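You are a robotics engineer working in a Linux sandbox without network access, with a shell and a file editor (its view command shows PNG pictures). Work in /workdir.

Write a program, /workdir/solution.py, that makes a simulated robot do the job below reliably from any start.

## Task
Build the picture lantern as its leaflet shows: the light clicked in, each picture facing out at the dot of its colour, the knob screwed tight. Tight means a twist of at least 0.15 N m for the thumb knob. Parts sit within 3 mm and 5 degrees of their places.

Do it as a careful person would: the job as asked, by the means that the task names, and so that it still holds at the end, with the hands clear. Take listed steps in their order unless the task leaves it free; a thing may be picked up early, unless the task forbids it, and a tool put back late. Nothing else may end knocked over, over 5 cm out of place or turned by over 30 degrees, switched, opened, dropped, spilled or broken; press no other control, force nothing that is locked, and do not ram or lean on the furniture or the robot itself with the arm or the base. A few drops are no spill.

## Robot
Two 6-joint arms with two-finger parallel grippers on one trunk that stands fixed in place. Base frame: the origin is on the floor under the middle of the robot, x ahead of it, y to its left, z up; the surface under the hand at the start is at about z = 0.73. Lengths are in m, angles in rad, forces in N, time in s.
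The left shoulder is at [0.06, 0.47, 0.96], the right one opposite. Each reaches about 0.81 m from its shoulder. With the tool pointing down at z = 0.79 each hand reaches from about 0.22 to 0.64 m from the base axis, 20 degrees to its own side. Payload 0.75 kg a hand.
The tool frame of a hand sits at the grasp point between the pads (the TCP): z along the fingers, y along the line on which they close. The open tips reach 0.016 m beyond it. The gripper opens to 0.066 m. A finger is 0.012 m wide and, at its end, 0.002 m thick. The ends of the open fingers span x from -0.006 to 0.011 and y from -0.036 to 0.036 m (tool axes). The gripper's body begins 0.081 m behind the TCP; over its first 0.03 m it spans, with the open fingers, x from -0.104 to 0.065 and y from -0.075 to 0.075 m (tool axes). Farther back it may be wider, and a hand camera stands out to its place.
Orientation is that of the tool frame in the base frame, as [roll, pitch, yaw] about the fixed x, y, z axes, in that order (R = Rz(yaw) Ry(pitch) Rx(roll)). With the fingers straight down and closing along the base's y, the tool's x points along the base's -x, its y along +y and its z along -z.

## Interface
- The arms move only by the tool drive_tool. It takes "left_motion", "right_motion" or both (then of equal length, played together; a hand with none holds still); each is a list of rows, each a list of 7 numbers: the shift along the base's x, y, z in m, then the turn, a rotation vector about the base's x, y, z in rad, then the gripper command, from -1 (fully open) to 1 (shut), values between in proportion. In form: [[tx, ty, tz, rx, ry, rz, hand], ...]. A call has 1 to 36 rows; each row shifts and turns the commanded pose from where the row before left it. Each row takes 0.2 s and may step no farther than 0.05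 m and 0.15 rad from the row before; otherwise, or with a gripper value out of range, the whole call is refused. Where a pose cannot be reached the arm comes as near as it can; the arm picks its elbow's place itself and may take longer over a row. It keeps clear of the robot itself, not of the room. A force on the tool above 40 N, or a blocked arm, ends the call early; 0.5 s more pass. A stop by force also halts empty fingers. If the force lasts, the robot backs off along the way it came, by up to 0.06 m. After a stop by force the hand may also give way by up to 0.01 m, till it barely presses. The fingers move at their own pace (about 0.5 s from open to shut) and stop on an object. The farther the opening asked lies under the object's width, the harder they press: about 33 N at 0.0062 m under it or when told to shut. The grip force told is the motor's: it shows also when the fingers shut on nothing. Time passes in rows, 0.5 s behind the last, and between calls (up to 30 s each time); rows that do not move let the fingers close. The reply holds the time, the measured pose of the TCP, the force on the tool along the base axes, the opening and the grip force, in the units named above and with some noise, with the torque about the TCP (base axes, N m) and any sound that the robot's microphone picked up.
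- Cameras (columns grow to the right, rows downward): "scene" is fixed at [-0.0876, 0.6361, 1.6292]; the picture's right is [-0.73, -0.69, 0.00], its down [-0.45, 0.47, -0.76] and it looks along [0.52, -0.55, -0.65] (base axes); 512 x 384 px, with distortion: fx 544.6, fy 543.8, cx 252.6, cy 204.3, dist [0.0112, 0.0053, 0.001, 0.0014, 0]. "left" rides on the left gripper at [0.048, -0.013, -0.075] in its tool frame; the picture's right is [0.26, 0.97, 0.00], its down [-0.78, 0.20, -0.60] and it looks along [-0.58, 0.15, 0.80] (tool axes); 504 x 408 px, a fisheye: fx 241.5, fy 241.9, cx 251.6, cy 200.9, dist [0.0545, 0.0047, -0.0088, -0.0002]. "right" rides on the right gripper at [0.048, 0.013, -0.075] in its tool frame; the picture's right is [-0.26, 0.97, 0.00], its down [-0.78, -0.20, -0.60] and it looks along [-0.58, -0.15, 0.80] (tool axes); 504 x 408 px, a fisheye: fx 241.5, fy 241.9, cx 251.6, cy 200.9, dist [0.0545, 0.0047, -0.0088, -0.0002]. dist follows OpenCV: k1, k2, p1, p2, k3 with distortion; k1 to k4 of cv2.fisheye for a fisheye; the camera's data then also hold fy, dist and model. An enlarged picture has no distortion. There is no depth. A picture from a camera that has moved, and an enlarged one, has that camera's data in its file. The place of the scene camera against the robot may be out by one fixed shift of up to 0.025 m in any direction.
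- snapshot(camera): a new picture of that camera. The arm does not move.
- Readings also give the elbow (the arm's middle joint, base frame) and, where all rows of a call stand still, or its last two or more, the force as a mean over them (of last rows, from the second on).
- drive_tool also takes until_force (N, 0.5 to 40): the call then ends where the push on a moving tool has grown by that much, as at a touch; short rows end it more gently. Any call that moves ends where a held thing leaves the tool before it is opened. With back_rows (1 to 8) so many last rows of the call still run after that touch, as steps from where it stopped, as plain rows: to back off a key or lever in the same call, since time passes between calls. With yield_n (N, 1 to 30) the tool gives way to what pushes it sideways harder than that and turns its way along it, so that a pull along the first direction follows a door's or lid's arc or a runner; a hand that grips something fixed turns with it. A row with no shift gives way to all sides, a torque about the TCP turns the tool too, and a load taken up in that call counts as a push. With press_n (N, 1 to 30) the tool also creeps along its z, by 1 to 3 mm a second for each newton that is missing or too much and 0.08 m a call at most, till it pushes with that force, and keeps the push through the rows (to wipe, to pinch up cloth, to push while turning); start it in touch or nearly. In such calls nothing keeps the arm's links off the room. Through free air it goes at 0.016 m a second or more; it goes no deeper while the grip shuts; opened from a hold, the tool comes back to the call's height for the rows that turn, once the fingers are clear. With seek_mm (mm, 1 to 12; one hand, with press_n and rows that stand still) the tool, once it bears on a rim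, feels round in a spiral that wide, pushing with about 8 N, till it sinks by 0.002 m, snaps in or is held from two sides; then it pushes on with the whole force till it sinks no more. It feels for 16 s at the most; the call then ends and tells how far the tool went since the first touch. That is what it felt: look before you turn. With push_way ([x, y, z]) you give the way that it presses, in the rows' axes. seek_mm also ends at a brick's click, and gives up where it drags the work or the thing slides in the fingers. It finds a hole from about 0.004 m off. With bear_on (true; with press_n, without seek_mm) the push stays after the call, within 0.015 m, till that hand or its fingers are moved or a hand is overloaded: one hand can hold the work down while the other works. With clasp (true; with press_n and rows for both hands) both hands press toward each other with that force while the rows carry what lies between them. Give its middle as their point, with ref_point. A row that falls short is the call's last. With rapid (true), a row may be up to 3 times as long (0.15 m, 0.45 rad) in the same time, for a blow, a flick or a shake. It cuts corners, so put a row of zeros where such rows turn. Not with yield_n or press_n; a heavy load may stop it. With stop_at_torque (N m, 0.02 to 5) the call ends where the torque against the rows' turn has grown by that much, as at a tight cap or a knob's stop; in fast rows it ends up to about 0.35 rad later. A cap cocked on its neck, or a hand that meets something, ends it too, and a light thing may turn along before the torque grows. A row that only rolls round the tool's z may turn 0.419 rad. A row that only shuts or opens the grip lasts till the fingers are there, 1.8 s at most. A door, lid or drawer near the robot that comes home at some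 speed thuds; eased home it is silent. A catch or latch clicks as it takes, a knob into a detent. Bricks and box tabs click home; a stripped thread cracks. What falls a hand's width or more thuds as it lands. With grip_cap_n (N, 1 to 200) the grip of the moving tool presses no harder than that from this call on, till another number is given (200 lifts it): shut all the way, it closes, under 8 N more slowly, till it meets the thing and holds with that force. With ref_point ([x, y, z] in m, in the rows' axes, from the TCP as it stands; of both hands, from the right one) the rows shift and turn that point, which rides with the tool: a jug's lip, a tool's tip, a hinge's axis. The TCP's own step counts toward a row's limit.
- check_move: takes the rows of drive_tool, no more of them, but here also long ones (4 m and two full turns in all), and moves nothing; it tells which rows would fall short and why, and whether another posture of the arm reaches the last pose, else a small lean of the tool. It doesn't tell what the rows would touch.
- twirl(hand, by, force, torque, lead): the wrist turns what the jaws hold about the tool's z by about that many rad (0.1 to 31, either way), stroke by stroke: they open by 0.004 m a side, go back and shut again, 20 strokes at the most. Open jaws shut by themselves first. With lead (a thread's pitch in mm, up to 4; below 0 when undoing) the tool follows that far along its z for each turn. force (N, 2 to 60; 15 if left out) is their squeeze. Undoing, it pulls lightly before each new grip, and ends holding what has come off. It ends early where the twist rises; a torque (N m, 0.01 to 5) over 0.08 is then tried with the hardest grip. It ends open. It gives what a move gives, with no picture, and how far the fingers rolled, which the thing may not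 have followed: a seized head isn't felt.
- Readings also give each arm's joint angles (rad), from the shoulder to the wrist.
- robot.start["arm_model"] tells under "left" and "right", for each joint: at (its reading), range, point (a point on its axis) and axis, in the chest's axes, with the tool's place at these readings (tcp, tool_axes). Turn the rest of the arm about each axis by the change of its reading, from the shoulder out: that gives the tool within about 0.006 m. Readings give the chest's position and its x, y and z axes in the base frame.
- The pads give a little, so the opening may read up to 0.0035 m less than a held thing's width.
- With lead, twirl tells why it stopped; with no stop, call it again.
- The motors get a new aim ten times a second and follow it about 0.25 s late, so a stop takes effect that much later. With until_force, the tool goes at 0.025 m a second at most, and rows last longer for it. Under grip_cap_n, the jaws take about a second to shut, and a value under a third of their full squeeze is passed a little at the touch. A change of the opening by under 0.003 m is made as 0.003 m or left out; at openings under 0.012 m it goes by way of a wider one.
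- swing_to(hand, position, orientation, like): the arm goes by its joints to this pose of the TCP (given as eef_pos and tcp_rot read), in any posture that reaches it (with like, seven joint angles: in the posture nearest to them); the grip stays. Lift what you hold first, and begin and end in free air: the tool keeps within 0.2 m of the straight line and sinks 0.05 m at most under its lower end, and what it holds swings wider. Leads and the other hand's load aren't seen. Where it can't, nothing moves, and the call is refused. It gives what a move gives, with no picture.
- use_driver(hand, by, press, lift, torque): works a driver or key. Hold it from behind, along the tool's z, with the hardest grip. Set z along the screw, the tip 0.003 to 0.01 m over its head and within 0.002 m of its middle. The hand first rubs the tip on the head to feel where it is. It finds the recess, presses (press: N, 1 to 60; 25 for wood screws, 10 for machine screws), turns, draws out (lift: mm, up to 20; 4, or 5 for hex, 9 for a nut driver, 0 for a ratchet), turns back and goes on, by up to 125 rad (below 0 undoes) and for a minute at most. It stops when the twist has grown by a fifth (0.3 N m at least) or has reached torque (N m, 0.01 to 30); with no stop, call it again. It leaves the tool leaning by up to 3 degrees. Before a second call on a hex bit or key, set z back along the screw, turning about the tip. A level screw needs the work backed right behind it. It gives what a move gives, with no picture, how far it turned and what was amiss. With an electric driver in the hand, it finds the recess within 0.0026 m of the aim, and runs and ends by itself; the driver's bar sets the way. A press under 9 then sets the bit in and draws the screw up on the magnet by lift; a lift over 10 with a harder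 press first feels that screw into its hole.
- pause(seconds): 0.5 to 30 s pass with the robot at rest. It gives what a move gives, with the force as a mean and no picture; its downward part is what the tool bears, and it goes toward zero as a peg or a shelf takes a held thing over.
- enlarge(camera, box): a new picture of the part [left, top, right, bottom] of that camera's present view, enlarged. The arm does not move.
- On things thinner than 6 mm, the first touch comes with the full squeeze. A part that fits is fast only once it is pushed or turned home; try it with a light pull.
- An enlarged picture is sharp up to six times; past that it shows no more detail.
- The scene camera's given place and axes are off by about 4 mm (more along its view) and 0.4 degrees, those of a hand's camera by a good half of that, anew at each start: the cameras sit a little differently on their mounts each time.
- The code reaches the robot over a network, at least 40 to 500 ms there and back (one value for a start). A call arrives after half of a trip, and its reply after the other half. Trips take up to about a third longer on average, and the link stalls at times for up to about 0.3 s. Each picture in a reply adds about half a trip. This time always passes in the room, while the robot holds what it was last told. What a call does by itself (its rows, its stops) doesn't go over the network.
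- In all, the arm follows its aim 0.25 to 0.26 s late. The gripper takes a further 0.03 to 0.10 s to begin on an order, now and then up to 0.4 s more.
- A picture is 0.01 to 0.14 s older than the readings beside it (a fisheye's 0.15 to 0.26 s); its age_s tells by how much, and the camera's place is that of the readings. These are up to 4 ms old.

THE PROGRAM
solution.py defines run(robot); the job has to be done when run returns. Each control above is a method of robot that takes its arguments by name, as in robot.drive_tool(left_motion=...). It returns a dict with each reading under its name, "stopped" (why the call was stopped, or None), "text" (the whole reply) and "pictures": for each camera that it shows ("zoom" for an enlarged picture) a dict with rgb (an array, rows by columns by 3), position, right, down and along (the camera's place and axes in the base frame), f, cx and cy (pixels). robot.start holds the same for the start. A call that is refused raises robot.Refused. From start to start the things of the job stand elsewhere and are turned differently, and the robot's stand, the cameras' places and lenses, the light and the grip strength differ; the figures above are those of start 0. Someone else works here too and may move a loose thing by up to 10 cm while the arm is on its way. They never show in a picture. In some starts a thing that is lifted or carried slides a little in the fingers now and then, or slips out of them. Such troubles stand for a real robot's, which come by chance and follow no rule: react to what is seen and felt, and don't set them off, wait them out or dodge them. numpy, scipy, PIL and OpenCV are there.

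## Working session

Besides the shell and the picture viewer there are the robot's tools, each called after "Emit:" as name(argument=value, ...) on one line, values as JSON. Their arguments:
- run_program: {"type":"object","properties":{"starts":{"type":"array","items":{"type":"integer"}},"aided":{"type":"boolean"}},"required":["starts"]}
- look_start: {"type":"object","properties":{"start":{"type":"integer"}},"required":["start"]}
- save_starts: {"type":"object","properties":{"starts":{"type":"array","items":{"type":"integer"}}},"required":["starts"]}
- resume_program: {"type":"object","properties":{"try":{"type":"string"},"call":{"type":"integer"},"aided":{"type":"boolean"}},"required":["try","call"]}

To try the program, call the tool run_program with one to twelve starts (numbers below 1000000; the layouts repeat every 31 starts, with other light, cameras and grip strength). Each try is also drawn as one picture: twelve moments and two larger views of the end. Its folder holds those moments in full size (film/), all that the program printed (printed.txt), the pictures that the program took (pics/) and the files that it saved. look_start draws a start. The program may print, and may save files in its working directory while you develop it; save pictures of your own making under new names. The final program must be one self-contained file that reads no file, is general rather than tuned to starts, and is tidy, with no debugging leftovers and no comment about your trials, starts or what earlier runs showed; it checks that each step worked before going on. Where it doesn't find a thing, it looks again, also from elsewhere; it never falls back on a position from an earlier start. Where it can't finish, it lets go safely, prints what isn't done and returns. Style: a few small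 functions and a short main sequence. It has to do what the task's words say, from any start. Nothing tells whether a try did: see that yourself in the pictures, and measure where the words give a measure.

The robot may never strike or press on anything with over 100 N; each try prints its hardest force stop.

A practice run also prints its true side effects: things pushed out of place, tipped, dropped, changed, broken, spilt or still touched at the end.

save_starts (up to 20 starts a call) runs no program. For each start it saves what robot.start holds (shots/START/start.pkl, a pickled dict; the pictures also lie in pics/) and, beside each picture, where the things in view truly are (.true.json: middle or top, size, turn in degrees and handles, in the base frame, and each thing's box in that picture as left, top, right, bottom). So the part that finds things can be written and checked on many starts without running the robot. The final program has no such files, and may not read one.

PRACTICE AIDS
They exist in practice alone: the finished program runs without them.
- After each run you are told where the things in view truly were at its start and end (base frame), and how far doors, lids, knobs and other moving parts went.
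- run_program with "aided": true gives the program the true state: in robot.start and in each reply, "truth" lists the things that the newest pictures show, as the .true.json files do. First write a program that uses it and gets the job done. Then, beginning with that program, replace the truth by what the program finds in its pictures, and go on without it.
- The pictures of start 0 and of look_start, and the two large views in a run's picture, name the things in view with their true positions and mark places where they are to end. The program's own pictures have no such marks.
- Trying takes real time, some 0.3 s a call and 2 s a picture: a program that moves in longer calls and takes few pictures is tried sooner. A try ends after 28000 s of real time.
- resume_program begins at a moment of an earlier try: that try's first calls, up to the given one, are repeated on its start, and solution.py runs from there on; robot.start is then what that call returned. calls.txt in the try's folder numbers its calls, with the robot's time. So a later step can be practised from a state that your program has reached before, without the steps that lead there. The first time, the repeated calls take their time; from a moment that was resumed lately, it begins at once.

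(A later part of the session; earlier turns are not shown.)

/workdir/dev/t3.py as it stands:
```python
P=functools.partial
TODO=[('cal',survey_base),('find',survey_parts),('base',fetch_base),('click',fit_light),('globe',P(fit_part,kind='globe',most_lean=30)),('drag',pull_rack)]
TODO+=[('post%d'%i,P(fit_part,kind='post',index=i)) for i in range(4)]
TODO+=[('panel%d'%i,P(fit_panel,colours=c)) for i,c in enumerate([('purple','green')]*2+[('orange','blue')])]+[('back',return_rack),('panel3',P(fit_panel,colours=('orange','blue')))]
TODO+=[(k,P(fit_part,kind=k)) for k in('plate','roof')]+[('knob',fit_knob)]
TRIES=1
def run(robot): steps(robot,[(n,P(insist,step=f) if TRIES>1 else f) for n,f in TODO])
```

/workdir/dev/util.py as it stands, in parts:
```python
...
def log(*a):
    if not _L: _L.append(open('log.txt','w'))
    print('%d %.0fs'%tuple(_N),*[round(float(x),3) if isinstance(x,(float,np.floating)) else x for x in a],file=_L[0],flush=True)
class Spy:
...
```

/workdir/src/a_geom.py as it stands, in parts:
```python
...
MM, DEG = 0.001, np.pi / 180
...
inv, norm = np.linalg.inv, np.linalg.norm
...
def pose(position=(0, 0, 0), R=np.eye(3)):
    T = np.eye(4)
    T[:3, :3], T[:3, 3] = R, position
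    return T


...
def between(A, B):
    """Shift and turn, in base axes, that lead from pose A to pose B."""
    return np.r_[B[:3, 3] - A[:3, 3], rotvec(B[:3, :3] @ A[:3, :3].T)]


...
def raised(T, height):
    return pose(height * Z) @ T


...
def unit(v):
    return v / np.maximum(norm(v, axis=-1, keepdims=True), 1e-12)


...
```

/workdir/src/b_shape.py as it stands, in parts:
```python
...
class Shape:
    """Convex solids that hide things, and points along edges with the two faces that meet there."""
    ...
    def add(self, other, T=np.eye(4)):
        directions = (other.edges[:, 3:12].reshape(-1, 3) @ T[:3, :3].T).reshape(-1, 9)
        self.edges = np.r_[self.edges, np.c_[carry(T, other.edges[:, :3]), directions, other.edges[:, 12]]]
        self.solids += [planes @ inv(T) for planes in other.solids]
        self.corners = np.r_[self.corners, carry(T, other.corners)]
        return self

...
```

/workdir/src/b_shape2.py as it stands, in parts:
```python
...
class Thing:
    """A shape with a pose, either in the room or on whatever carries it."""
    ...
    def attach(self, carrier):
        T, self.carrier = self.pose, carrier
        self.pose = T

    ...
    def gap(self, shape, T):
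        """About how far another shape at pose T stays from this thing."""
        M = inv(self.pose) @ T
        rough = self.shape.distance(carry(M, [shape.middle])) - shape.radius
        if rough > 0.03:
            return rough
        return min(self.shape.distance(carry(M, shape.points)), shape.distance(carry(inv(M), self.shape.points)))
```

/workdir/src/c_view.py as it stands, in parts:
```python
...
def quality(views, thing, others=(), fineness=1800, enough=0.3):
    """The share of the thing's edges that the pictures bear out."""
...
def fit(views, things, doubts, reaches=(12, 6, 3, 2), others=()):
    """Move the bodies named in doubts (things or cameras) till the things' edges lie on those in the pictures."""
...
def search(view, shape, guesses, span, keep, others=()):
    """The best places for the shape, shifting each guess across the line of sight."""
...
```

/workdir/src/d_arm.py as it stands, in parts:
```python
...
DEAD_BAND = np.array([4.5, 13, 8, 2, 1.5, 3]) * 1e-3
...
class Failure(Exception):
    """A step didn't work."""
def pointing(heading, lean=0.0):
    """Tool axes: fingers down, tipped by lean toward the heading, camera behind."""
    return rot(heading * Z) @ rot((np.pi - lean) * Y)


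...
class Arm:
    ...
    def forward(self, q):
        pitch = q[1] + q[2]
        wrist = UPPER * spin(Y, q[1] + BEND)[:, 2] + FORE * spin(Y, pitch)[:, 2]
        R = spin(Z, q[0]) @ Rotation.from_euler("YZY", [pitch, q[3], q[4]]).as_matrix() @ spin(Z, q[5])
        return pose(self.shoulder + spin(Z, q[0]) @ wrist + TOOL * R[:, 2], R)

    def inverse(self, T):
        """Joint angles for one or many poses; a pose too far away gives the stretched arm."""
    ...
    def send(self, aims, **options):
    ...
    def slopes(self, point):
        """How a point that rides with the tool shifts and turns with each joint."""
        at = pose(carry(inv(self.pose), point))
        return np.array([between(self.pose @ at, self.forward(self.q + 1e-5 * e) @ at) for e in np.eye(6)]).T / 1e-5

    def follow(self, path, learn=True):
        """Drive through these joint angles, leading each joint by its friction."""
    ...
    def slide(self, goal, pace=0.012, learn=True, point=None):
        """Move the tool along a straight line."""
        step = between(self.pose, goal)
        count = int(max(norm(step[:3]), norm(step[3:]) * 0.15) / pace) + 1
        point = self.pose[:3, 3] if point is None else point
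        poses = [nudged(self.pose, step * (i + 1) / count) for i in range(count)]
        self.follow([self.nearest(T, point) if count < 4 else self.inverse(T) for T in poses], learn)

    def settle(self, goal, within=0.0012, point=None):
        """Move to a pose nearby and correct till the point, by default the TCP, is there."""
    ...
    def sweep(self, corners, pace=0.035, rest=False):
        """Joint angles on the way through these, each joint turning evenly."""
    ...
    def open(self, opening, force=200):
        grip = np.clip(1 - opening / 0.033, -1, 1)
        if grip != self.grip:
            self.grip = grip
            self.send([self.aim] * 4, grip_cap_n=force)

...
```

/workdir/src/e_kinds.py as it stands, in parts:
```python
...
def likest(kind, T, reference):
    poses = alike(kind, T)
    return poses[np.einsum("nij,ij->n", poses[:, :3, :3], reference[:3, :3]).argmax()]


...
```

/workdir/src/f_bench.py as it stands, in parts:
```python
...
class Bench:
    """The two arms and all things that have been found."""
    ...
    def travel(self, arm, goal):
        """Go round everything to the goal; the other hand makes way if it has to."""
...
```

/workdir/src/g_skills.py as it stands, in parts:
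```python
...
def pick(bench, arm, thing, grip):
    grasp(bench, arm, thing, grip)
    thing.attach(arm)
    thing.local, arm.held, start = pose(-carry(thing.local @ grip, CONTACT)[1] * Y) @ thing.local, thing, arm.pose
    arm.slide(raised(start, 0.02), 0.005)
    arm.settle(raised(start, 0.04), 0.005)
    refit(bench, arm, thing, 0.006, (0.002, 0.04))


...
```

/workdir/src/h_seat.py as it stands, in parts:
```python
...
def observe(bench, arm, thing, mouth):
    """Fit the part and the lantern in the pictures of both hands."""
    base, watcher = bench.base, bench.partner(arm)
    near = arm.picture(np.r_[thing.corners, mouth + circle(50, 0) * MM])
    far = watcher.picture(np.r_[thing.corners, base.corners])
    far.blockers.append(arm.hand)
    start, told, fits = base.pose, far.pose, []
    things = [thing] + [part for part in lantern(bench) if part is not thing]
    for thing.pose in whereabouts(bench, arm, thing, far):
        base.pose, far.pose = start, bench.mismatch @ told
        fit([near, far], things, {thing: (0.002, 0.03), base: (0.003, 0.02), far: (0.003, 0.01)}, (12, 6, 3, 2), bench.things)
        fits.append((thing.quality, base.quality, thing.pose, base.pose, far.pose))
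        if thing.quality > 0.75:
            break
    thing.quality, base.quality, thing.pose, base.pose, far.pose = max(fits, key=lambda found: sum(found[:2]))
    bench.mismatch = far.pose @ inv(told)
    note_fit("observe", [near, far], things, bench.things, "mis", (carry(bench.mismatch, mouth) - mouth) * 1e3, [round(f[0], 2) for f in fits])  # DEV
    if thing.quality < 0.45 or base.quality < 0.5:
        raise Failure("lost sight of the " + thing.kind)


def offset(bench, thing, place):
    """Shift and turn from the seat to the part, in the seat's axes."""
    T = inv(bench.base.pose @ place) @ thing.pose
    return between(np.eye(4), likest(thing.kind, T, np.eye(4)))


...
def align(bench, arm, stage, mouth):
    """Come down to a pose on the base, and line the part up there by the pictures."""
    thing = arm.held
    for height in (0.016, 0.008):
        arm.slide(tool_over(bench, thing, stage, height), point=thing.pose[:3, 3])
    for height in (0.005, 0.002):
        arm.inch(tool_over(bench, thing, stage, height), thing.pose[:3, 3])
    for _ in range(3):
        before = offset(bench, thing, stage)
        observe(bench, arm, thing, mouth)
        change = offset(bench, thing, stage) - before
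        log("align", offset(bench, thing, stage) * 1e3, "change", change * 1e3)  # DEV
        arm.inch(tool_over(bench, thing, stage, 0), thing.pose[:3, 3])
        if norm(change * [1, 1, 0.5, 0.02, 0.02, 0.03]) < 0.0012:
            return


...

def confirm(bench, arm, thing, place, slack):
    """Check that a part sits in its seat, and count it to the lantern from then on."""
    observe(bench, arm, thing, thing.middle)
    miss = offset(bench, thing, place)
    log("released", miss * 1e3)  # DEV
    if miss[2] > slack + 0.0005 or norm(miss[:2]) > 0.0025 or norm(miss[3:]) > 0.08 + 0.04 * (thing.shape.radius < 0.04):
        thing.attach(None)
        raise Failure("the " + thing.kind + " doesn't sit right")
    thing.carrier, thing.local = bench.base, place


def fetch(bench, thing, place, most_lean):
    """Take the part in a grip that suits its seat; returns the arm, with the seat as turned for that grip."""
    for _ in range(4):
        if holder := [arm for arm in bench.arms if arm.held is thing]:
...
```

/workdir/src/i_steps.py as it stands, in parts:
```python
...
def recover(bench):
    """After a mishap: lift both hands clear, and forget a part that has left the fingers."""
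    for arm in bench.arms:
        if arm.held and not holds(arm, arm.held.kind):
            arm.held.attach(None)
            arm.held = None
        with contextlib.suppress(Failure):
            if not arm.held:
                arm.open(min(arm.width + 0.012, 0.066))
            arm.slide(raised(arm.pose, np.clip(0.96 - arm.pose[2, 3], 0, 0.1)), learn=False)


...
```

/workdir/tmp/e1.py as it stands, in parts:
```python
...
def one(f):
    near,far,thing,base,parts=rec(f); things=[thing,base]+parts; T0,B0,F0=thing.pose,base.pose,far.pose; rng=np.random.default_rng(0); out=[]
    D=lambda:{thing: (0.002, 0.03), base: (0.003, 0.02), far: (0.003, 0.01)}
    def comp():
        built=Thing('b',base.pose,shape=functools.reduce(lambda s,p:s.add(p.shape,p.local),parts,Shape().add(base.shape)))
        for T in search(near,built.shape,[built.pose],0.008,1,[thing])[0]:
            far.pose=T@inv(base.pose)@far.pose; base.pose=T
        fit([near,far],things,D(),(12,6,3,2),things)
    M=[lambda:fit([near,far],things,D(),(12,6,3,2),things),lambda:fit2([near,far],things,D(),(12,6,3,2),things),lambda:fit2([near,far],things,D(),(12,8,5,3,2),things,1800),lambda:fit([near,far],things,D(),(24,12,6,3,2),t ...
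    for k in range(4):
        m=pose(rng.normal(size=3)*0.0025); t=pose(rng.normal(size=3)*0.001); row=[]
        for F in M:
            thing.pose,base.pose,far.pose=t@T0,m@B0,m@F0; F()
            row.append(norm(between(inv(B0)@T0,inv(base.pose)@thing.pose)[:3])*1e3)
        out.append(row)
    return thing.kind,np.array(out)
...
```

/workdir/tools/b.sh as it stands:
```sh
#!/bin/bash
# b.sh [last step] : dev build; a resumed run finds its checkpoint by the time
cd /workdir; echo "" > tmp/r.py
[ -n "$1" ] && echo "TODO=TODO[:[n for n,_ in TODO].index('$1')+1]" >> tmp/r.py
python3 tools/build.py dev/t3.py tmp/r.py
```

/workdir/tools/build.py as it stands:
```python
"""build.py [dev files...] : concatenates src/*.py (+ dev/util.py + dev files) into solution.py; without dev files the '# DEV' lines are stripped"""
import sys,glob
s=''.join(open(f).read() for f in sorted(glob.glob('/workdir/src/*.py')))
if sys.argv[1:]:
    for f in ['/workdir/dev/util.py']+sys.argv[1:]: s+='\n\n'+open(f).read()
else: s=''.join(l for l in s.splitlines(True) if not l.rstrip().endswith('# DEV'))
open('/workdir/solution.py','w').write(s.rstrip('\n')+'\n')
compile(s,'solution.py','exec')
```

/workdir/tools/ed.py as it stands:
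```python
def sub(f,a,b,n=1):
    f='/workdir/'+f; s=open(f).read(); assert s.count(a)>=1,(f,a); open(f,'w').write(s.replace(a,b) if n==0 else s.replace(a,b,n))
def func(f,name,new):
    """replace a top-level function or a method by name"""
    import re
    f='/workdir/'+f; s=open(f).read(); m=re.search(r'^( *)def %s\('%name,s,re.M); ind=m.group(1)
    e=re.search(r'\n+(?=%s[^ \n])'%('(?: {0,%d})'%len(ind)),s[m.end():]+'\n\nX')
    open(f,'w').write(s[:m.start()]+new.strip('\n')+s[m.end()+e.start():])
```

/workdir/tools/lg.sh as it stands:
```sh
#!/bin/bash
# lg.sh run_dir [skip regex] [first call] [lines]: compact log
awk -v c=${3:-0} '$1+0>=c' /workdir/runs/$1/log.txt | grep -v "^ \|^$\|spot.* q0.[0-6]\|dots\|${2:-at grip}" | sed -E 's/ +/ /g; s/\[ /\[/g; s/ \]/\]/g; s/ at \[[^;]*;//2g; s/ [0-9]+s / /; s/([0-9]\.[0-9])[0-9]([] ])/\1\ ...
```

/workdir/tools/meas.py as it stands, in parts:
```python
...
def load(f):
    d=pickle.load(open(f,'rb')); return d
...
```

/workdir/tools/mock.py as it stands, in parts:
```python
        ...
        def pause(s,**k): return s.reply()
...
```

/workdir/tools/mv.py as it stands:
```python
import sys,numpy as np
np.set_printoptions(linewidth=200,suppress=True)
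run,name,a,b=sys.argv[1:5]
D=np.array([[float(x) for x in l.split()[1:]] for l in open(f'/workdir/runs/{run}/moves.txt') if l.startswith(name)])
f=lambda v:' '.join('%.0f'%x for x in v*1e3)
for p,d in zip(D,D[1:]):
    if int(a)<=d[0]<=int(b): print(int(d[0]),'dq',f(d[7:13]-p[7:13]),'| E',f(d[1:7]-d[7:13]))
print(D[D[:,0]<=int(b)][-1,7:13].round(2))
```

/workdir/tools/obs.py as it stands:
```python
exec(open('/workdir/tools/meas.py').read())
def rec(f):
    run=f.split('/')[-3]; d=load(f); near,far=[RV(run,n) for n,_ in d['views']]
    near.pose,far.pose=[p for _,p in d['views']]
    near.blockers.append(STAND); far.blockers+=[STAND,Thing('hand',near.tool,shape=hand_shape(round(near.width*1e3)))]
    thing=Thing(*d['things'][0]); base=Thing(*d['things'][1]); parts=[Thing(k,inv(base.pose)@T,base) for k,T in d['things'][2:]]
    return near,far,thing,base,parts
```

```bash
cd /workdir; python3 - <<'E'
s=open('tmp/e1.py').read()
a=s.index("    def comp()"); b=s.index("    for k in range(4)")
s=s[:a]+'''    def built(): return functools.reduce(lambda s,p:s.add(p.shape,p.local),parts,Shape().add(base.shape))
    def comp(R):
        for T in search(near,built(),[base.pose],0.008,1,[thing])[0]:
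            far.pose=T@inv(base.pose)@far.pose; base.pose=T
        fit([near,far],things,D(),R,things)
    def score():
        return np.mean([quality([v],Thing('b',base.pose,shape=B),[thing]) for v in (near,far)])+np.mean([quality([v],thing,things) for v in (near,far)])
    B=built()
    def multi(fs):
        s0=thing.pose,base.pose,far.pose; r=[]
        for f in fs:
            thing.pose,base.pose,far.pose=s0; f(); r.append((score(),thing.pose,base.pose,far.pose))
        _,thing.pose,base.pose,far.pose=max(r,key=lambda x:x[0])
    F=lambda R:lambda:fit([near,far],things,D(),R,things)
    M=[F((32,24,16,10,6,3,2)),F((20,20,12,8,5,3,2)),lambda:comp((20,12,8,5,3,2)),lambda:multi([F((20,20,12,8,5,3,2)),lambda:comp((12,8,5,3,2))])]
'''+s[b:].replace('for F in M','for G in M').replace('; F()','; G()').replace('range(4)','range(3)').replace('Pool(8)','Pool(2)')
open('tmp/e1.py','w').write(s)
E
OMP_NUM_THREADS=1 timeout 570 python3 tmp/e1.py
```

```text
light 18 >1mm [0. 0. 0. 0.] >2mm [0. 0. 0. 0.] med [0.22 0.22 0.17 0.17]
globe 18 >1mm [0.17 0.11 0.17 0.17] >2mm [0.11 0.11 0.17 0.17] med [0.11 0.11 0.11 0.11]
post 60 >1mm [0.17 0.17 0.17 0.17] >2mm [0.07 0.05 0.03 0.03] med [0.19 0.19 0.15 0.16]
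panel 27 >1mm [0.3  0.3  0.19 0.22] >2mm [0.07 0.11 0.   0.04] med [0.37 0.32 0.26 0.24]
```

```bash
cd /workdir; python3 - <<'E'
import sys; sys.path.insert(0,'/workdir/tools')
from ed import *
sub('src/h_seat.py','''        fit([near, far], things, {thing: (0.002, 0.03), base: (0.003, 0.02), far: (0.003, 0.01)}, (12, 6, 3, 2), bench.things)''',
'''        doubts = {thing: (0.002, 0.03), base: (0.003, 0.02), far: (0.003, 0.01)}
        fit([near, far], things, doubts, (20, 20, 12, 8, 5, 3, 2), bench.things)''')
func('src/h_seat.py','confirm','''
def confirm(bench, arm, thing, place, slack):
    """Check that a part sits in its seat, and count it to the lantern from then on."""
    for _ in range(2):
        thing.pose = likest(thing.kind, bench.base.pose @ place, thing.pose)
        observe(bench, arm, thing, thing.middle)
        miss = offset(bench, thing, place)
        log("released", miss * 1e3)  # DEV
        if miss[2] < slack + 0.0005 and norm(miss[:2]) < 0.003 and norm(miss[3:]) < 0.08 + 0.04 * (thing.shape.radius < 0.04):
            thing.carrier, thing.local = bench.base, place
            return
    thing.attach(None)
    raise Failure("the " + thing.kind + " doesn't sit right")
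''')
sub('src/g_skills.py','''    arm.slide(raised(start, 0.02), 0.005)
    arm.settle(raised(start, 0.04), 0.005)''','''    arm.slide(raised(start, 0.02), 0.005)
    arm.settle(raised(start, 0.11 if bench.base.gap(thing.shape, raised(thing.pose, -0.02)) < 0.004 else 0.04), 0.005)''')
sub('src/i_steps.py','0.96 - arm.pose[2, 3], 0, 0.1)','0.97 - arm.pose[2, 3], 0, 0.12)')
E
sed -i 's/^TRIES=1/TRIES=4/' dev/t3.py; tools/b.sh; python3 tools/mock.py 8
```

```text
start 8: done
   calls 551 pics 198 t 1011 cpu 7
```

Emit:
resume_program(try="019_start15", call=470)

```text
start 15: the program ran to its end; ended at 1764 s after 573 calls; force stops 0; side effects: lantern knob is still touched; picture: runs/024_start15/film.png
truly, at the start (base frame, m): lantern base middle [0.59, 0.029, 0.743], turned -82.0 degrees; corner post middle [0.501, 0.371, 0.79], turned -95.0 degrees; corner post middle [0.496, 0.311, 0.79], turned -95.0 degrees; corner post middle [0.491, 0.252, 0.79], turned -95.0 degrees; corner post middle [0.487, 0.192, 0.79], turned -95.0 degrees; blue picture panel middle [0.641, 0.33, 0.779], turned -95.0 degrees; orange picture panel middle [0.569, 0.336, 0.779], turned -95.0 degrees; green picture panel middle [0.559, 0.216, 0.779], turned -95.0 degrees; purple picture panel middle [0.631, 0.21, 0.779], turned -95.0 degrees; light globe middle [0.423, -0.035, 0.751], turned 161.0 degrees; ceiling plate middle [0.556, -0.176, 0.772], turned 141.0 degrees; lantern roof middle [0.611, -0.362, 0.764], turned -149.0 degrees; light module middle [0.49, -0.335, 0.752], turned 180.0 degrees; thumb knob middle [0.422, -0.235, 0.739], turned 12.0 degrees; lantern roof board middle [0.56, -0.245, 0.738], turned -90.0 degrees; lantern wall board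 middle [0.564, 0.276, 0.738], turned -95.0 degrees
truly, at the end (base frame, m): lantern base middle [0.299, 0.031, 0.743], turned -82.0 degrees; corner post middle [0.351, -0.008, 0.799], turned -170.0 degrees; corner post middle [0.26, -0.021, 0.799], turned -172.0 degrees; corner post middle [0.247, 0.07, 0.799], turned -172.0 degrees; corner post middle [0.338, 0.083, 0.799], turned -172.0 degrees; blue picture panel middle [0.253, 0.025, 0.8], turned -82.0 degrees; orange picture panel middle [0.306, -0.014, 0.8], turned 8.0 degrees; green picture panel middle [0.344, 0.038, 0.8], turned 98.0 degrees; purple picture panel middle [0.292, 0.077, 0.8], turned -172.0 degrees; light globe middle [0.299, 0.03, 0.791], turned 123.0 degrees; ceiling plate middle [0.298, 0.031, 0.872], turned -172.0 degrees; lantern roof middle [0.299, 0.031, 0.871], turned -83.0 degrees; light module middle [0.299, 0.031, 0.761], turned -134.0 degrees; thumb knob middle [0.298, 0.031, 0.905], turned 46.0 degrees; lantern wall board middle [0.549, 0.298, 0.738], turned -100.0 degrees; lantern roof board middle [0.56, -0.245, 0.738], turned -90.0 degrees
resume (1.0, -19, '019_start15', 'post3')
trying again: the panel doesn't go in
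done
```

```bash
cd /workdir; tools/lg.sh 024_start15 "inspect\|refit\|grip\|enter\|sink\|observe" 0 90
```

```text
477 plan panel left 0.193 0.242 1.27
487 shut 2.0 32.1 [0.7 -0.0 -0.6 -4.5 -4.5 0.1]
504 align [0.7 0.7 0.7 5.7 -0.4 1.8] change [0.6 1.9 -2.1 13.8 -0.4 3.0]
507 align [2.5 2.0 -3.3 9.0 -14.4 2.1] change [-0.6 -1.6 0.8 -7.5 0.0 -0.9]
510 align [1.9 1.6 -2.9 5.0 -12.9 2.2] change [-0.2 -0.4 0.5 -3.2 -0.2 1.1]
515 seated? [-1.0 -2.9 95.3 -100.6 -1.4 -0.8]
522 align [0.4 2.0 1.4 -1.5 -2.1 -2.5] change [0.6 0.0 -0.1 2.1 -1.5 1.1]
542 seated? [-0.2 -2.0 0.8 -10.7 -1.4 4.2]
547 released [-0.3 0.4 -0.4 0.1 7.2 10.3]
547 CHECKPOINT panel0 547
553 plan panel left 0.149 0.242 1.271
562 shut 2.0 32.4 [-0.1 0.5 -0.0 -1.7 -4.9 4.0]
579 align [-0.5 0.9 -3.0 17.9 -15.4 -5.5] change [-0.9 1.6 -5.0 15.1 -0.1 5.9]
582 align [-1.3 2.8 -4.1 29.2 -12.4 -4.5] change [-0.7 -0.1 -1.0 3.7 1.1 0.2]
587 seated? [0.4 -3.1 95.9 -82.8 -15.8 0.8]
594 align [-1.5 -0.6 1.3 -4.8 -0.7 0.7] change [-0.8 0.0 0.1 0.5 -0.1 0.9]
617 seated? [-0.7 0.8 0.8 1.8 7.7 -4.]
622 released [-0.4 0.3 0.3 -0.7 1.6 -0.6]
622 CHECKPOINT panel1 622
629 plan panel left 0.122 0.242 1.325
640 shut 2.0 32.3 [-0.4 0.3 -0.9 1.1 -4.3 0.6]
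657 align [1.1 -0.5 1.8 6.8 -3.2 5.3] change [1.0 -0.2 -0.2 -0.3 1.4 6.8]
676 seated? [0.5 -0.1 1.4 -4.5 -0.3 1.0]
681 released [-1.0 -0.3 0.5 0.8 15.7 0.8]
681 CHECKPOINT panel2 681
681 plan panel left 0.187 0.242 0.242
690 shut 2.0 31.6 [1.5 -0.3 0.3 3.2 -0.8 4.9]
691 hauled [0.1 5.4 -0.1 1.1 -2.5 -3.1]
701 rack parts [(0.43)]
701 CHECKPOINT back 701
707 plan panel left 0.1 0.389 1.064
720 shut 2.0 32.2 [-1.1 0.5 -0.8 -3.1 1.2 -3.7]
737 align [-0.1 -0.0 3.4 -2.7 0.8 0.8] change [-0.3 0.0 0.3 0.9 0.1 0.0]
748 seated? [1.0 -0.0 86.5 104.1 -23.3 -0.9]
755 align [2.5 -0.0 2.9 8.9 14.2 -0.1] change [1.7 0.8 0.3 10.0 12.1 -0.8]
758 align [-0.2 0.6 -2.6 15.2 24.0 -1.8] change [-0.0 -0. 0.0 0.0 -0.2 2.1]
764 seated? [1.8 1.6 94.9 109.0 16.5 -1.0]
771 align [-0.0 -0.8 4.1 -1.7 -4.7 -2.3] change [-0.0 0.1 0.4 0.5 -0.1 1.3]
781 seated? [1.7 -0.8 87.7 94.6 -38.1 -0.4]
788 align [1.6 -0.2 3.8 0.5 15.2 7.4] change [1.3 -0.3 -0.0 3.4 15.4 4.6]
791 align [0.3 -1.3 -1.2 -0.7 18.2 6.2] change [-0.0 0.0 0.2 -1. -0.1 1.1]
800 seated? [1.1 -0.7 90.9 85.9 7.2 2.6]
807 align [-0.9 -1.1 1.2 7.8 0.5 -9.5] change [0.4 -1.1 0.0 4.9 1.2 -2.9]
811 seated? [0.6 1.6 98.6 111.4 -10.5 0.1]
812 RETRY the panel doesn't go in
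826 align [-1.1 0.3 0.4 4.0 4.1 5.5] change [0. -0.1 -0.3 1.2 1.6 1.1]
836 seated? [-0.4 -0.8 88.1 75.2 -5.2 8.1]
843 align [0.4 -0.9 4.5 15.1 -10.7 -9.4] change [-0.3 -1.3 0.3 8.4 -2.5 -7.7]
846 align [1.2 -1.2 1. 16.4 -15.4 -9.9] change [0.1 0.0 0.1 0.9 -0.0 0.0]
863 seated? [0.0 1.0 0.7 8.2 8.1 -8.7]
868 released [-0.3 0.2 0.1 3.9 -1.1 -3.7]
868 CHECKPOINT panel3 868
874 plan plate right 0.303 10.144 10.088
884 shut 23.0 31.2 [0.6 0.1 0.9 -1.7 -7.1 2.5]
902 align [-1.2 0.8 1. -0.2 0.1 -2.8] change [-0.9 0.2 -0.4 0.3 -0.7 -0.3]
909 seated? [0.0 0.7 1.2 6.4 -2.9 -3.2]
914 released [0.6 0.4 1.9 1.1 -4.3 -2.1]
914 CHECKPOINT plate 914
921 plan roof right 0.298 9.859 9.994
933 shut 30.8 32.1 [1.4 0.3 0.0 -7.2 -5.0 -1.6]
949 align [0.7 0.5 0.5 1.0 8.0 -2.7] change [0.4 0.0 -0.4 1.5 0.6 -0.3]
956 rubbed [-4.6 -2.0 27.7 15.0 18.6 -11.1]
958 rubbed [-2.4 -2.9 27.4 -4.4 -7.5 -10.8]
960 rubbed [-2.8 -2.6 27.4 -8.2 -4.2 -14.4]
962 seated? [-3.2 -2.5 27.1 -4.2 -6.9 -20.6]
969 align [-0.6 2.8 -2.1 4.3 11.8 -0.7] change [0.4 0.8 -0.0 -0.3 1.8 -0.8]
976 rubbed [-3.6 0.0 27.0 -8.6 -6.2 -11.4]
978 rubbed [-3.3 0.4 27.1 -20.5 -10.2 0.0]
980 rubbed [-3.2 0.6 27.2 -18.5 -10.2 -0.6]
982 seated? [-3.2 0.5 27.7 -14.3 -14.3 1.8]
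989 align [-1.0 0.6 0.7 6.1 -1.3 3.0] change [-0.8 0.0 -0.8 0.8 -2.7 5.4]
1000 seated? [0.3 1.0 1.2 6.1 2.1 -0.4]
1005 released [0.4 0.6 1.0 3.1 0.7 -3.8]
1005 CHECKPOINT roof 1005
1012 plan knob right 0.345 1.171 0.037
1022 shut 25.4 31.7 [-0.9 -0.2 -0.6 2.2 0.3 6.9]
1039 align [1. -1. 5.5 -0.9 -3.5 2.6] change [-0.0 -0.2 0.3 -1. 1.3 1.1]
1043 on stud [0.0 0.6 7.6 -2.9 2.3 -1.4]
1043 CHECKPOINT knob 1043
```

```bash
cd /workdir; tools/lg.sh 024_start15 "inspect\|refit\|grip\|sink\|observe\|released\|shut\|plan\|CHECK\|haul\|rack" 500 400 | awk '$1<850' | sed -E 's/change.*//; s/enter //' | awk '{printf "%s", $0; if ($2=="seated?") printf "\n"; else printf " | "}' | sed -E 's/\[([-0-9.]+ [-0-9.]+ [-0-9.]+) ([-0-9]+)[.0-9]* ([-0-9]+)[.0-9]* [-0-9.]+\]/\1 (\2 \3)/g'; python3 tools/mv.py 024_start15 left 499 514
```

```text
504 align 0.7 0.7 0.7 (5 -0)  | 507 align 2.5 2.0 -3.3 (9 -14)  | 510 align 1.9 1.6 -2.9 (5 -12)  | 512 0.2 -1.0 0.6 (-4 -7) | 513 -0.6 -1.6 3.0 (-4 -3) | 515 seated? -1.0 -2.9 95.3 (-100 -1)
522 align 0.4 2.0 1.4 (-1 -2)  | 524 -0.2 -0.0 -0.0 (-8 -6) | 525 -1.5 -0.7 0.9 (-10 -1) | 526 -0.8 -0.5 1.8 (-8 -1) | 527 2.2 -0.9 -0.3 (3 -15) | 528 -0.5 -1.7 -0.0 (1 -3) | 529 0.4 -1.3 0.1 (3 -8) | 530 -0.7 0.4 0.6 (7 -1) | 531 -0.5 0.8 2.1 (9 -2) | 532 0.3 -0.3 1.5 (3 -6) | 542 seated? -0.2 -2.0 0.8 (-10 -1)
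579 align -0.5 0.9 -3.0 (17 -15)  | 582 align -1.3 2.8 -4.1 (29 -12)  | 584 0.7 -0.0 1.0 (22 -17) | 585 1.3 -1.6 3.4 (17 -18) | 587 seated? 0.4 -3.1 95.9 (-82 -15)
594 align -1.5 -0.6 1.3 (-4 -0)  | 596 0.6 0.1 -0.1 (2 -4) | 597 1.0 -1.4 2.4 (-2 -6) | 598 0.6 -0.4 1.9 (0 -4) | 599 -0.2 -2.3 1.1 (5 -2) | 600 -0.9 -0.7 0.9 (12 0) | 601 -0.1 1.1 0.9 (20 -5) | 602 0.6 -0.7 1.0 (14 -9) | 603 0.4 -0.6 1.6 (12 -10) | 604 -0.0 0.4 1.3 (17 -6) | 617 seated? -0.7 0.8 0.8 (1 7)
657 align 1.1 -0.5 1.8 (6 -3)  | 659 -0.5 -0.5 -0.8 (8 -1) | 660 -0.8 -0.1 -0.1 (10 0) | 661 -0.5 -0.3 -0.6 (4 -1) | 662 -0.1 0.8 -1.9 (0 -2) | 663 0.1 -0.1 -2.6 (-3 -2) | 664 -0.0 0.2 -1.0 (-1 -2) | 665 0.0 0.1 0.3 (1 -1) | 666 -0.4 0.6 0.7 (3 -0) | 667 -0.1 -0.1 0.2 (1 -2) | 676 seated? 0.5 -0.1 1.4 (-4 -0)
737 align -0.1 -0.0 3.4 (-2 0)  | 739 -0.4 -0.4 -1.4 (-4 2) | 740 0.0 -0.4 -0.7 (-2 0) | 741 -0.0 1.8 -0.7 (4 0) | 742 -0.5 4.1 -3.1 (2 -0) | 743 -0.9 2.1 -2.7 (-5 0) | 744 -0.4 -0.5 -0.4 (-14 -1) | 745 -0.0 -0.8 2.1 (-14 -3) | 746 2.2 0.2 4.4 (-9 -11) | 748 seated? 1.0 -0.0 86.5 (104 -23)
755 align 2.5 -0.0 2.9 (8 14)  | 758 align -0.2 0.6 -2.6 (15 24)  | 760 -0.9 -0.8 0.0 (9 26) | 761 0.3 -0.2 2.5 (11 21) | 762 1.7 0.0 4.9 (11 17) | 764 seated? 1.8 1.6 94.9 (109 16)
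771 align -0.0 -0.8 4.1 (-1 -4)  | 773 -0.8 -2.2 -2.1 (-2 -6) | 774 -0.7 0.8 -1.2 (9 -7) | 775 0.1 0.3 0.0 (9 -10) | 776 -2.4 0.8 -1.7 (-0 -2) | 777 -0.7 -0.4 -0.9 (-4 -9) | 778 -0.0 -0.0 1.2 (-2 -11) | 779 2.9 0.5 3.3 (0 -22) | 781 seated? 1.7 -0.8 87.7 (94 -38)
788 align 1.6 -0.2 3.8 (0 15)  | 791 align 0.3 -1.3 -1.2 (-0 18)  | 793 -1.2 0.7 1.3 (6 23) | 794 0. -0.2 1.3 (2 16) | 795 0.2 -0.0 0.5 (4 14) | 796 -1.3 1.9 1.0 (-0 20) | 797 -1.0 0.9 1.5 (-4 19) | 798 1.4 0.8 3.9 (-5 10) | 800 seated? 1.1 -0.7 90.9 (85 7)
807 align -0.9 -1.1 1.2 (7 0)  | 809 0.7 0.5 3.6 (14 -11) | 811 seated? 0.6 1.6 98.6 (111 -10)
812 RETRY the panel doesn't go in | 826 align -1.1 0.3 0.4 (4 4)  | 828 -0.2 -0.4 0.2 (1 -3) | 829 0.3 -0.3 -0.8 (2 -7) | 830 0.5 -0.0 0.7 (3 -8) | 831 0.1 2.4 0.4 (0 -7) | 832 0.0 0.8 0.7 (-7 -7) | 833 -0.6 0.5 1.1 (-7 -6) | 834 -0.6 -0.5 3.7 (-10 -8) | 836 seated? -0.4 -0.8 88.1 (75 -5)
843 align 0.4 -0.9 4.5 (15 -10)  | 846 align 1.2 -1.2 1. (16 -15)  | 848 0.6 1.2 1.8 (26 -12) | 849 -0.6 0.8 0.5 (25 -9) | 499 dq -59 10 -4 104 -8 -86 | E -5 5 -29 5 6 -13
500 dq -1 10 12 8 -25 -9 | E -4 3 -14 -1 7 -11
501 dq 0 1 8 -1 -8 1 | E -5 4 -17 -3 11 -13
502 dq -1 1 4 2 -5 -3 | E -4 6 -16 -6 10 -12
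505 dq -1 11 0 -7 6 -1 | E -3 -4 -15 3 -0 -11
508 dq -0 0 0 0 -3 -0 | E -3 -8 -22 4 5 -8
511 dq 1 1 -3 -1 -1 2 | E -4 -12 -24 7 9 -7
512 dq -1 -0 -0 9 -4 -2 | E -3 -11 -23 -0 8 -5
513 dq 1 -0 0 -1 -4 1 | E -4 -9 -19 -1 6 -7
[-1.13  0.38  1.53  0.17  1.17 -1.29]
```

View /workdir/runs/024_start15/film.png

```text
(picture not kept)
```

```bash
cd /workdir; python3 - <<'E'
import pickle,glob,numpy as np
np.set_printoptions(precision=1,suppress=True,linewidth=200)
for n in (503,506,509,521,578,581,593,656,736,754,757,770,787,790,806,825,842,845):
    d=pickle.load(open('runs/024_start15/v/%04d.pkl'%n,'rb')); print(n,d['armname'],d['lag'][:3]*1e3,end=' | ')
E
echo; python3 tools/mv.py 024_start15 left 574 585;  python3 tools/mv.py 024_start15 left 732 746; grep -n "observe" runs/024_start15/log.txt | awk '$2>570 && $2<590' | sed -E 's/ +/ /g; s/ at \[[^;]*;//2g' | cut -c1-220
```

```text
503 left [-0.3 -0.2 -0.2] | 506 left [ 0.2 -0.2  0. ] | 509 left [ 0.2 -0.2  0.2] | 521 left [ 0.   0.6 -0.5] | 578 left [-1.1  0.1 -0.5] | 581 left [-0.6 -0.4  0. ] | 593 left [-0.7 -0.2 -0.2] | 656 left [-1.  -0.1 -0.1] | 736 left [-0.4  0.  -0. ] | 754 left [0.1 0.1 0.1] | 757 left [ 0.1 -0.   0.2] | 770 left [ 0.2 -0.1 -0.2] | 787 left [0.  0.1 0.4] | 790 left [-0.   0.1 -0. ] | 806 left [-0.1  0.2 -0.1] | 825 left [ 0.1 -0.  -0.1] | 842 left [-0.   0.   0.3] | 845 left [ 0.   0.2 -0.1] | 
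574 dq 24 -46 78 -48 -95 28 | E -0 -41 11 -2 -11 -2
575 dq -12 1 34 1 -34 3 | E -1 -12 -0 -3 -4 -2
576 dq 1 1 1 -2 -1 1 | E -2 -12 1 9 -10 -10
577 dq -1 5 4 17 -15 -2 | E -1 -14 4 1 -9 -16
580 dq -0 -1 4 -1 4 -3 | E -1 -15 -6 2 -6 -15
583 dq 1 1 -8 -0 11 -2 | E -2 -20 -7 3 -12 -15
584 dq -1 -0 -1 1 -11 -3 | E -1 -19 -5 0 -10 -14
585 dq 1 1 -1 -1 -4 1 | E -1 -17 2 0 -13 -15
[-1.02  0.53  1.26  0.04  1.22  0.44]
732 dq -42 11 -18 91 -4 -41 | E -6 -7 -12 5 -7 -17
733 dq 0 7 19 -1 -23 -2 | E -6 -9 4 6 -7 -17
734 dq -1 2 6 1 -4 -0 | E -5 -10 4 6 -10 -18
735 dq 0 1 3 -1 -7 -2 | E -6 -10 7 8 -12 -18
738 dq -0 3 2 0 -6 1 | E -5 -12 14 9 -16 -20
739 dq 0 1 16 -1 -15 -2 | E -6 -11 7 10 -12 -20
740 dq -1 0 6 2 -8 -2 | E -5 -10 7 9 -12 -19
741 dq 1 1 6 7 -10 1 | E -5 -9 6 4 -10 -21
742 dq -1 -2 12 -2 -10 -9 | E -5 -7 -5 -8 3 -11
743 dq 0 -0 1 -8 2 0 | E -5 -7 -6 -11 1 -6
744 dq -1 -1 1 -10 -0 4 | E -4 -5 -3 -8 -5 -5
745 dq -0 -1 1 -0 -2 -0 | E -4 -2 2 -5 -11 -5
746 dq 0 1 -2 3 -8 3 | E -4 -2 9 -4 -11 -7
[-1.19  0.7   1.03  0.16  1.35 -1.31]
```

```bash
cd /workdir; cat > dev/t4.py <<'E'
def run(robot):
    robot=Spy(robot); bench=Bench(robot); arm=bench.left
    foot=pose([0,0,0.069])
    def step(G,drop,gain,shake,rows=2):
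        point=(arm.pose@foot)[:3,3]; S=arm.slopes(point); e=between(arm.pose@foot,G@foot)
        turn=np.linalg.solve(S[[0,1,5],3:],gain*e[[0,1,5]]); q=arm.inverse(raised(arm.aim,-drop-S[2,3:]@turn))+np.r_[0,0,0,turn]
        arm.send([arm.forward(q+s*DEAD_BAND*[1,1,-1,0,0,0]) for s in shake]+[arm.forward(q)]*rows)
    R={}; bench.travel(bench.right,bench.right.home); bench.travel(arm,pose([0.3,0.05,0.96],pointing(-1.5)))
    V=dict(a15=(1.5,.65,()),a25=(2.5,.65,()),b15=(1.5,.4,()),d15=(1.5,.65,(1,-1,.8,-.8,.5,-.5)),e15=(1.5,.65,(.7,-.7,.7,-.7)),r1=(1.5,.65,(),1))
    for rep in range(5):
        at=np.array([0.285,0.025,0.91])+0.046*np.array([np.cos(rep*1.3),np.sin(rep*1.3),0]); G=pose(at,pointing(rep*0.6-1.5))
        for name,v in V.items():
            arm.droop=arm.q-arm.inverse(arm.aim); arm.way*=0
            arm.follow(arm.sweep([arm.inverse(raised(G,0.05))])); arm.slide(raised(G,0.025)); robot.pause(seconds=3)
            for h in range(5): step(G,0.0025,*v[1:])
            z0=arm.pose[2,3]; r=unit((at-arm.shoulder)*[1,1,0]); L=[]
            for h in range(int(15/v[0])):
                step(G,v[0]*MM,*v[1:]); e=between(G@foot,arm.pose@foot)*1e3
                L.append([e[:3]@r,e[:3]@np.cross(Z,r),(arm.pose[2,3]-z0)*1e3+(h+1)*v[0],norm(e[3:5])])
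            R.setdefault(name,[]).extend(L); log(name,np.array(L).T.round(1))
    for k,v in R.items(): v=np.array(v); print(k,'rms',np.sqrt((v**2).mean(0)),'max',np.abs(v).max(0)[:3])
E
python3 tools/build.py dev/t4.py
```

```text
(no output)
```

Emit:
run_program(starts=[15,8])

```text
start 15: the program ran to its end; ended at 924 s after 524 calls; force stops 0; side effects: none; picture: runs/025_start15/film.png
truly, at the start (base frame, m): lantern base middle [0.59, 0.029, 0.743], turned -82.0 degrees; corner post middle [0.501, 0.371, 0.79], turned -95.0 degrees; corner post middle [0.496, 0.311, 0.79], turned -95.0 degrees; corner post middle [0.491, 0.252, 0.79], turned -95.0 degrees; corner post middle [0.487, 0.192, 0.79], turned -95.0 degrees; blue picture panel middle [0.641, 0.33, 0.779], turned -95.0 degrees; orange picture panel middle [0.569, 0.336, 0.779], turned -95.0 degrees; green picture panel middle [0.559, 0.216, 0.779], turned -95.0 degrees; purple picture panel middle [0.631, 0.21, 0.779], turned -95.0 degrees; light globe middle [0.423, -0.035, 0.751], turned 161.0 degrees; ceiling plate middle [0.556, -0.176, 0.772], turned 141.0 degrees; lantern roof middle [0.611, -0.362, 0.764], turned -149.0 degrees; light module middle [0.49, -0.335, 0.752], turned 180.0 degrees; thumb knob middle [0.422, -0.235, 0.739], turned 12.0 degrees; lantern roof board middle [0.56, -0.245, 0.738], turned -90.0 degrees; lantern wall board middle [0.564, 0.276, 0.738], turned -95.0 degrees
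truly, at the end (base frame, m): lantern base middle [0.59, 0.029, 0.743], turned -82.0 degrees; corner post middle [0.501, 0.371, 0.79], turned -95.0 degrees; corner post middle [0.496, 0.311, 0.79], turned -95.0 degrees; corner post middle [0.491, 0.252, 0.79], turned -95.0 degrees; corner post middle [0.487, 0.192, 0.79], turned -95.0 degrees; blue picture panel middle [0.641, 0.33, 0.779], turned -95.0 degrees; orange picture panel middle [0.569, 0.336, 0.779], turned -95.0 degrees; green picture panel middle [0.559, 0.216, 0.779], turned -95.0 degrees; purple picture panel middle [0.631, 0.21, 0.779], turned -95.0 degrees; light globe middle [0.423, -0.035, 0.751], turned 161.0 degrees; ceiling plate middle [0.556, -0.176, 0.772], turned 141.0 degrees; lantern roof middle [0.611, -0.362, 0.764], turned -149.0 degrees; light module middle [0.49, -0.335, 0.752], turned 180.0 degrees; thumb knob middle [0.422, -0.235, 0.739], turned 12.0 degrees; lantern roof board middle [0.56, -0.245, 0.738], turned -90.0 degrees; lantern wall board middle [0.564, 0.276, 0.738], turned -95.0 degrees
a15 rms [0.65 0.66 2.12 7.75] max [1.75 2.03 6.9 ]
a25 rms [ 0.63  0.61  2.01 11.39] max [1.51 1.49 4.5 ]
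b15 rms [ 0.6   0.6   2.5  10.37] max [1.43 1.54 7.2 ]
d15 rms [ 0.85  0.33  2.42 12.13] max [2.99 1.47 5.3 ]
e15 rms [ 0.72  0.28  2.2  14.03] max [2.03 0.77 4.8 ]
r1 rms [0.93 0.69 2.19 7.52] max [2.2  1.39 5.8 ]

start 8: the program ran to its end; ended at 762 s after 524 calls; force stops 0; side effects: none; picture: runs/025_start8/film.png
truly, at the start (base frame, m): lantern base middle [0.534, 0.051, 0.743], turned -19.0 degrees; corner post middle [0.49, 0.375, 0.79], turned -90.0 degrees; corner post middle [0.49, 0.315, 0.79], turned -90.0 degrees; corner post middle [0.49, 0.255, 0.79], turned -90.0 degrees; corner post middle [0.49, 0.195, 0.79], turned -90.0 degrees; blue picture panel middle [0.633, 0.345, 0.779], turned -90.0 degrees; orange picture panel middle [0.56, 0.345, 0.779], turned -90.0 degrees; green picture panel middle [0.56, 0.225, 0.779], turned -90.0 degrees; purple picture panel middle [0.633, 0.225, 0.779], turned -90.0 degrees; light globe middle [0.415, -0.083, 0.751], turned 59.0 degrees; ceiling plate middle [0.561, -0.196, 0.772], turned 87.0 degrees; lantern roof middle [0.662, -0.401, 0.762], turned -30.0 degrees; light module middle [0.49, -0.335, 0.752], turned 180.0 degrees; thumb knob middle [0.434, -0.174, 0.746], turned 79.0 degrees; lantern wall board middle [0.56, 0.285, 0.738], turned -90.0 degrees; lantern roof board middle [0.56, -0.245, 0.738], turned -90.0 degrees
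truly, at the end (base frame, m): lantern base middle [0.534, 0.051, 0.743], turned -19.0 degrees; corner post middle [0.49, 0.375, 0.79], turned -90.0 degrees; corner post middle [0.49, 0.315, 0.79], turned -90.0 degrees; corner post middle [0.49, 0.255, 0.79], turned -90.0 degrees; corner post middle [0.49, 0.195, 0.79], turned -90.0 degrees; blue picture panel middle [0.633, 0.345, 0.779], turned -90.0 degrees; orange picture panel middle [0.56, 0.345, 0.779], turned -90.0 degrees; green picture panel middle [0.56, 0.225, 0.779], turned -90.0 degrees; purple picture panel middle [0.633, 0.225, 0.779], turned -90.0 degrees; light globe middle [0.415, -0.083, 0.751], turned 59.0 degrees; ceiling plate middle [0.561, -0.196, 0.772], turned 87.0 degrees; lantern roof middle [0.662, -0.401, 0.762], turned -30.0 degrees; light module middle [0.49, -0.335, 0.752], turned 180.0 degrees; thumb knob middle [0.434, -0.174, 0.746], turned 79.0 degrees; lantern roof board middle [0.56, -0.245, 0.738], turned -90.0 degrees; yellow t-shirt middle [0.434, -0.728, 0.768], its own corners (two of the hem, then the upper outer ends) [[0.418, -0.748, 0.735], [0.427, -0.697, 0.736], [0.398, -0.644, 0.735], [0.485, -0.774, 0.735]], the middle of its top edge [0.43, -0.702, 0.804], 18% lying open
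a15 rms [0.81 0.49 2.09 7.48] max [2.12 1.16 6.9 ]
a25 rms [0.57 0.57 1.76 8.65] max [1.25 1.34 5.  ]
b15 rms [0.58 0.66 2.66 9.27] max [1.36 1.08 6.1 ]
d15 rms [0.8  0.41 2.   8.83] max [2.97 1.26 3.9 ]
e15 rms [0.81 0.42 2.19 7.56] max [2.34 1.35 7.  ]
r1 rms [0.56 0.42 1.46 7.23] max [1.55 1.35 3.7 ]
```

```bash
cd /workdir; for s in 15 8; do grep -A3 " a25 \| a15 " runs/025_start$s/log.txt | grep -v "^--" | awk 'NR%4==3' | sed -E 's/ +/ /g'; echo; done
```

```text
 [-1.2 -2.3 -1.1 -0.9 -1.1 -3.5 -4. -2.9 -1.6 -1.1]
 [ 0.6 -1.5 1.1 3.5 2.5 4.5]
 [-1. 0.2 -2.2 -2. -2.8 -2.4 -2.7 -2.1 -0.8 -0.5]
 [-0.6 -0. -0.4 -1.1 0. 0.3]
 [-0.6 -0. 0.2 0.8 0.3 0.9 0.6 1.2 1.1 0.8]
 [-0.5 0.3 -0.4 0.6 0.5 -0.2]
 [ 0.3 0.6 1.4 0.4 -0.4 0.4 -0.3 0.1 -2.3 -3.1]
 [ 1.5 0.7 1.3 3.7 2. 4.4]
 [ 0.5 0.8 1.4 0.9 2.7 4.6 1.4 3.1 4.8 6.9]
 [ 1.4 -0.1 2.1 3.7 2.4 2.9]

 [ 1.2 2.3 0.9 2. 3.4 3.5 4.9 6.3 5.5 6.9]
 [-0.2 -0.7 -0.3 -1.8 -0.3 -0.1]
 [ 0.6 0.9 0.8 0.4 0.3 -0.6 -0.7 0.2 0.7 -0.3]
 [ 0.5 0.7 -1. -0.7 -1.2 -0.6]
 [-0.3 -0.6 -0.7 -1. -0.1 0.1 0.1 0.6 1.1 -0.8]
 [ 0.1 -0. -0.2 0. 0. 0.5]
 [-1.3 -1.3 -1.7 -0.3 0.7 -0.1 0.4 0.9 0.9 -0.8]
 [-0.2 -0.1 2.4 5. 4.5 4.2]
 [ 1.3 -0.6 -2.3 -2.2 -2.8 -1.2 0.5 0.9 -0.1 1.3]
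 [-2.4 -2.8 -0.9 -0.2 -1. -0.4]
```

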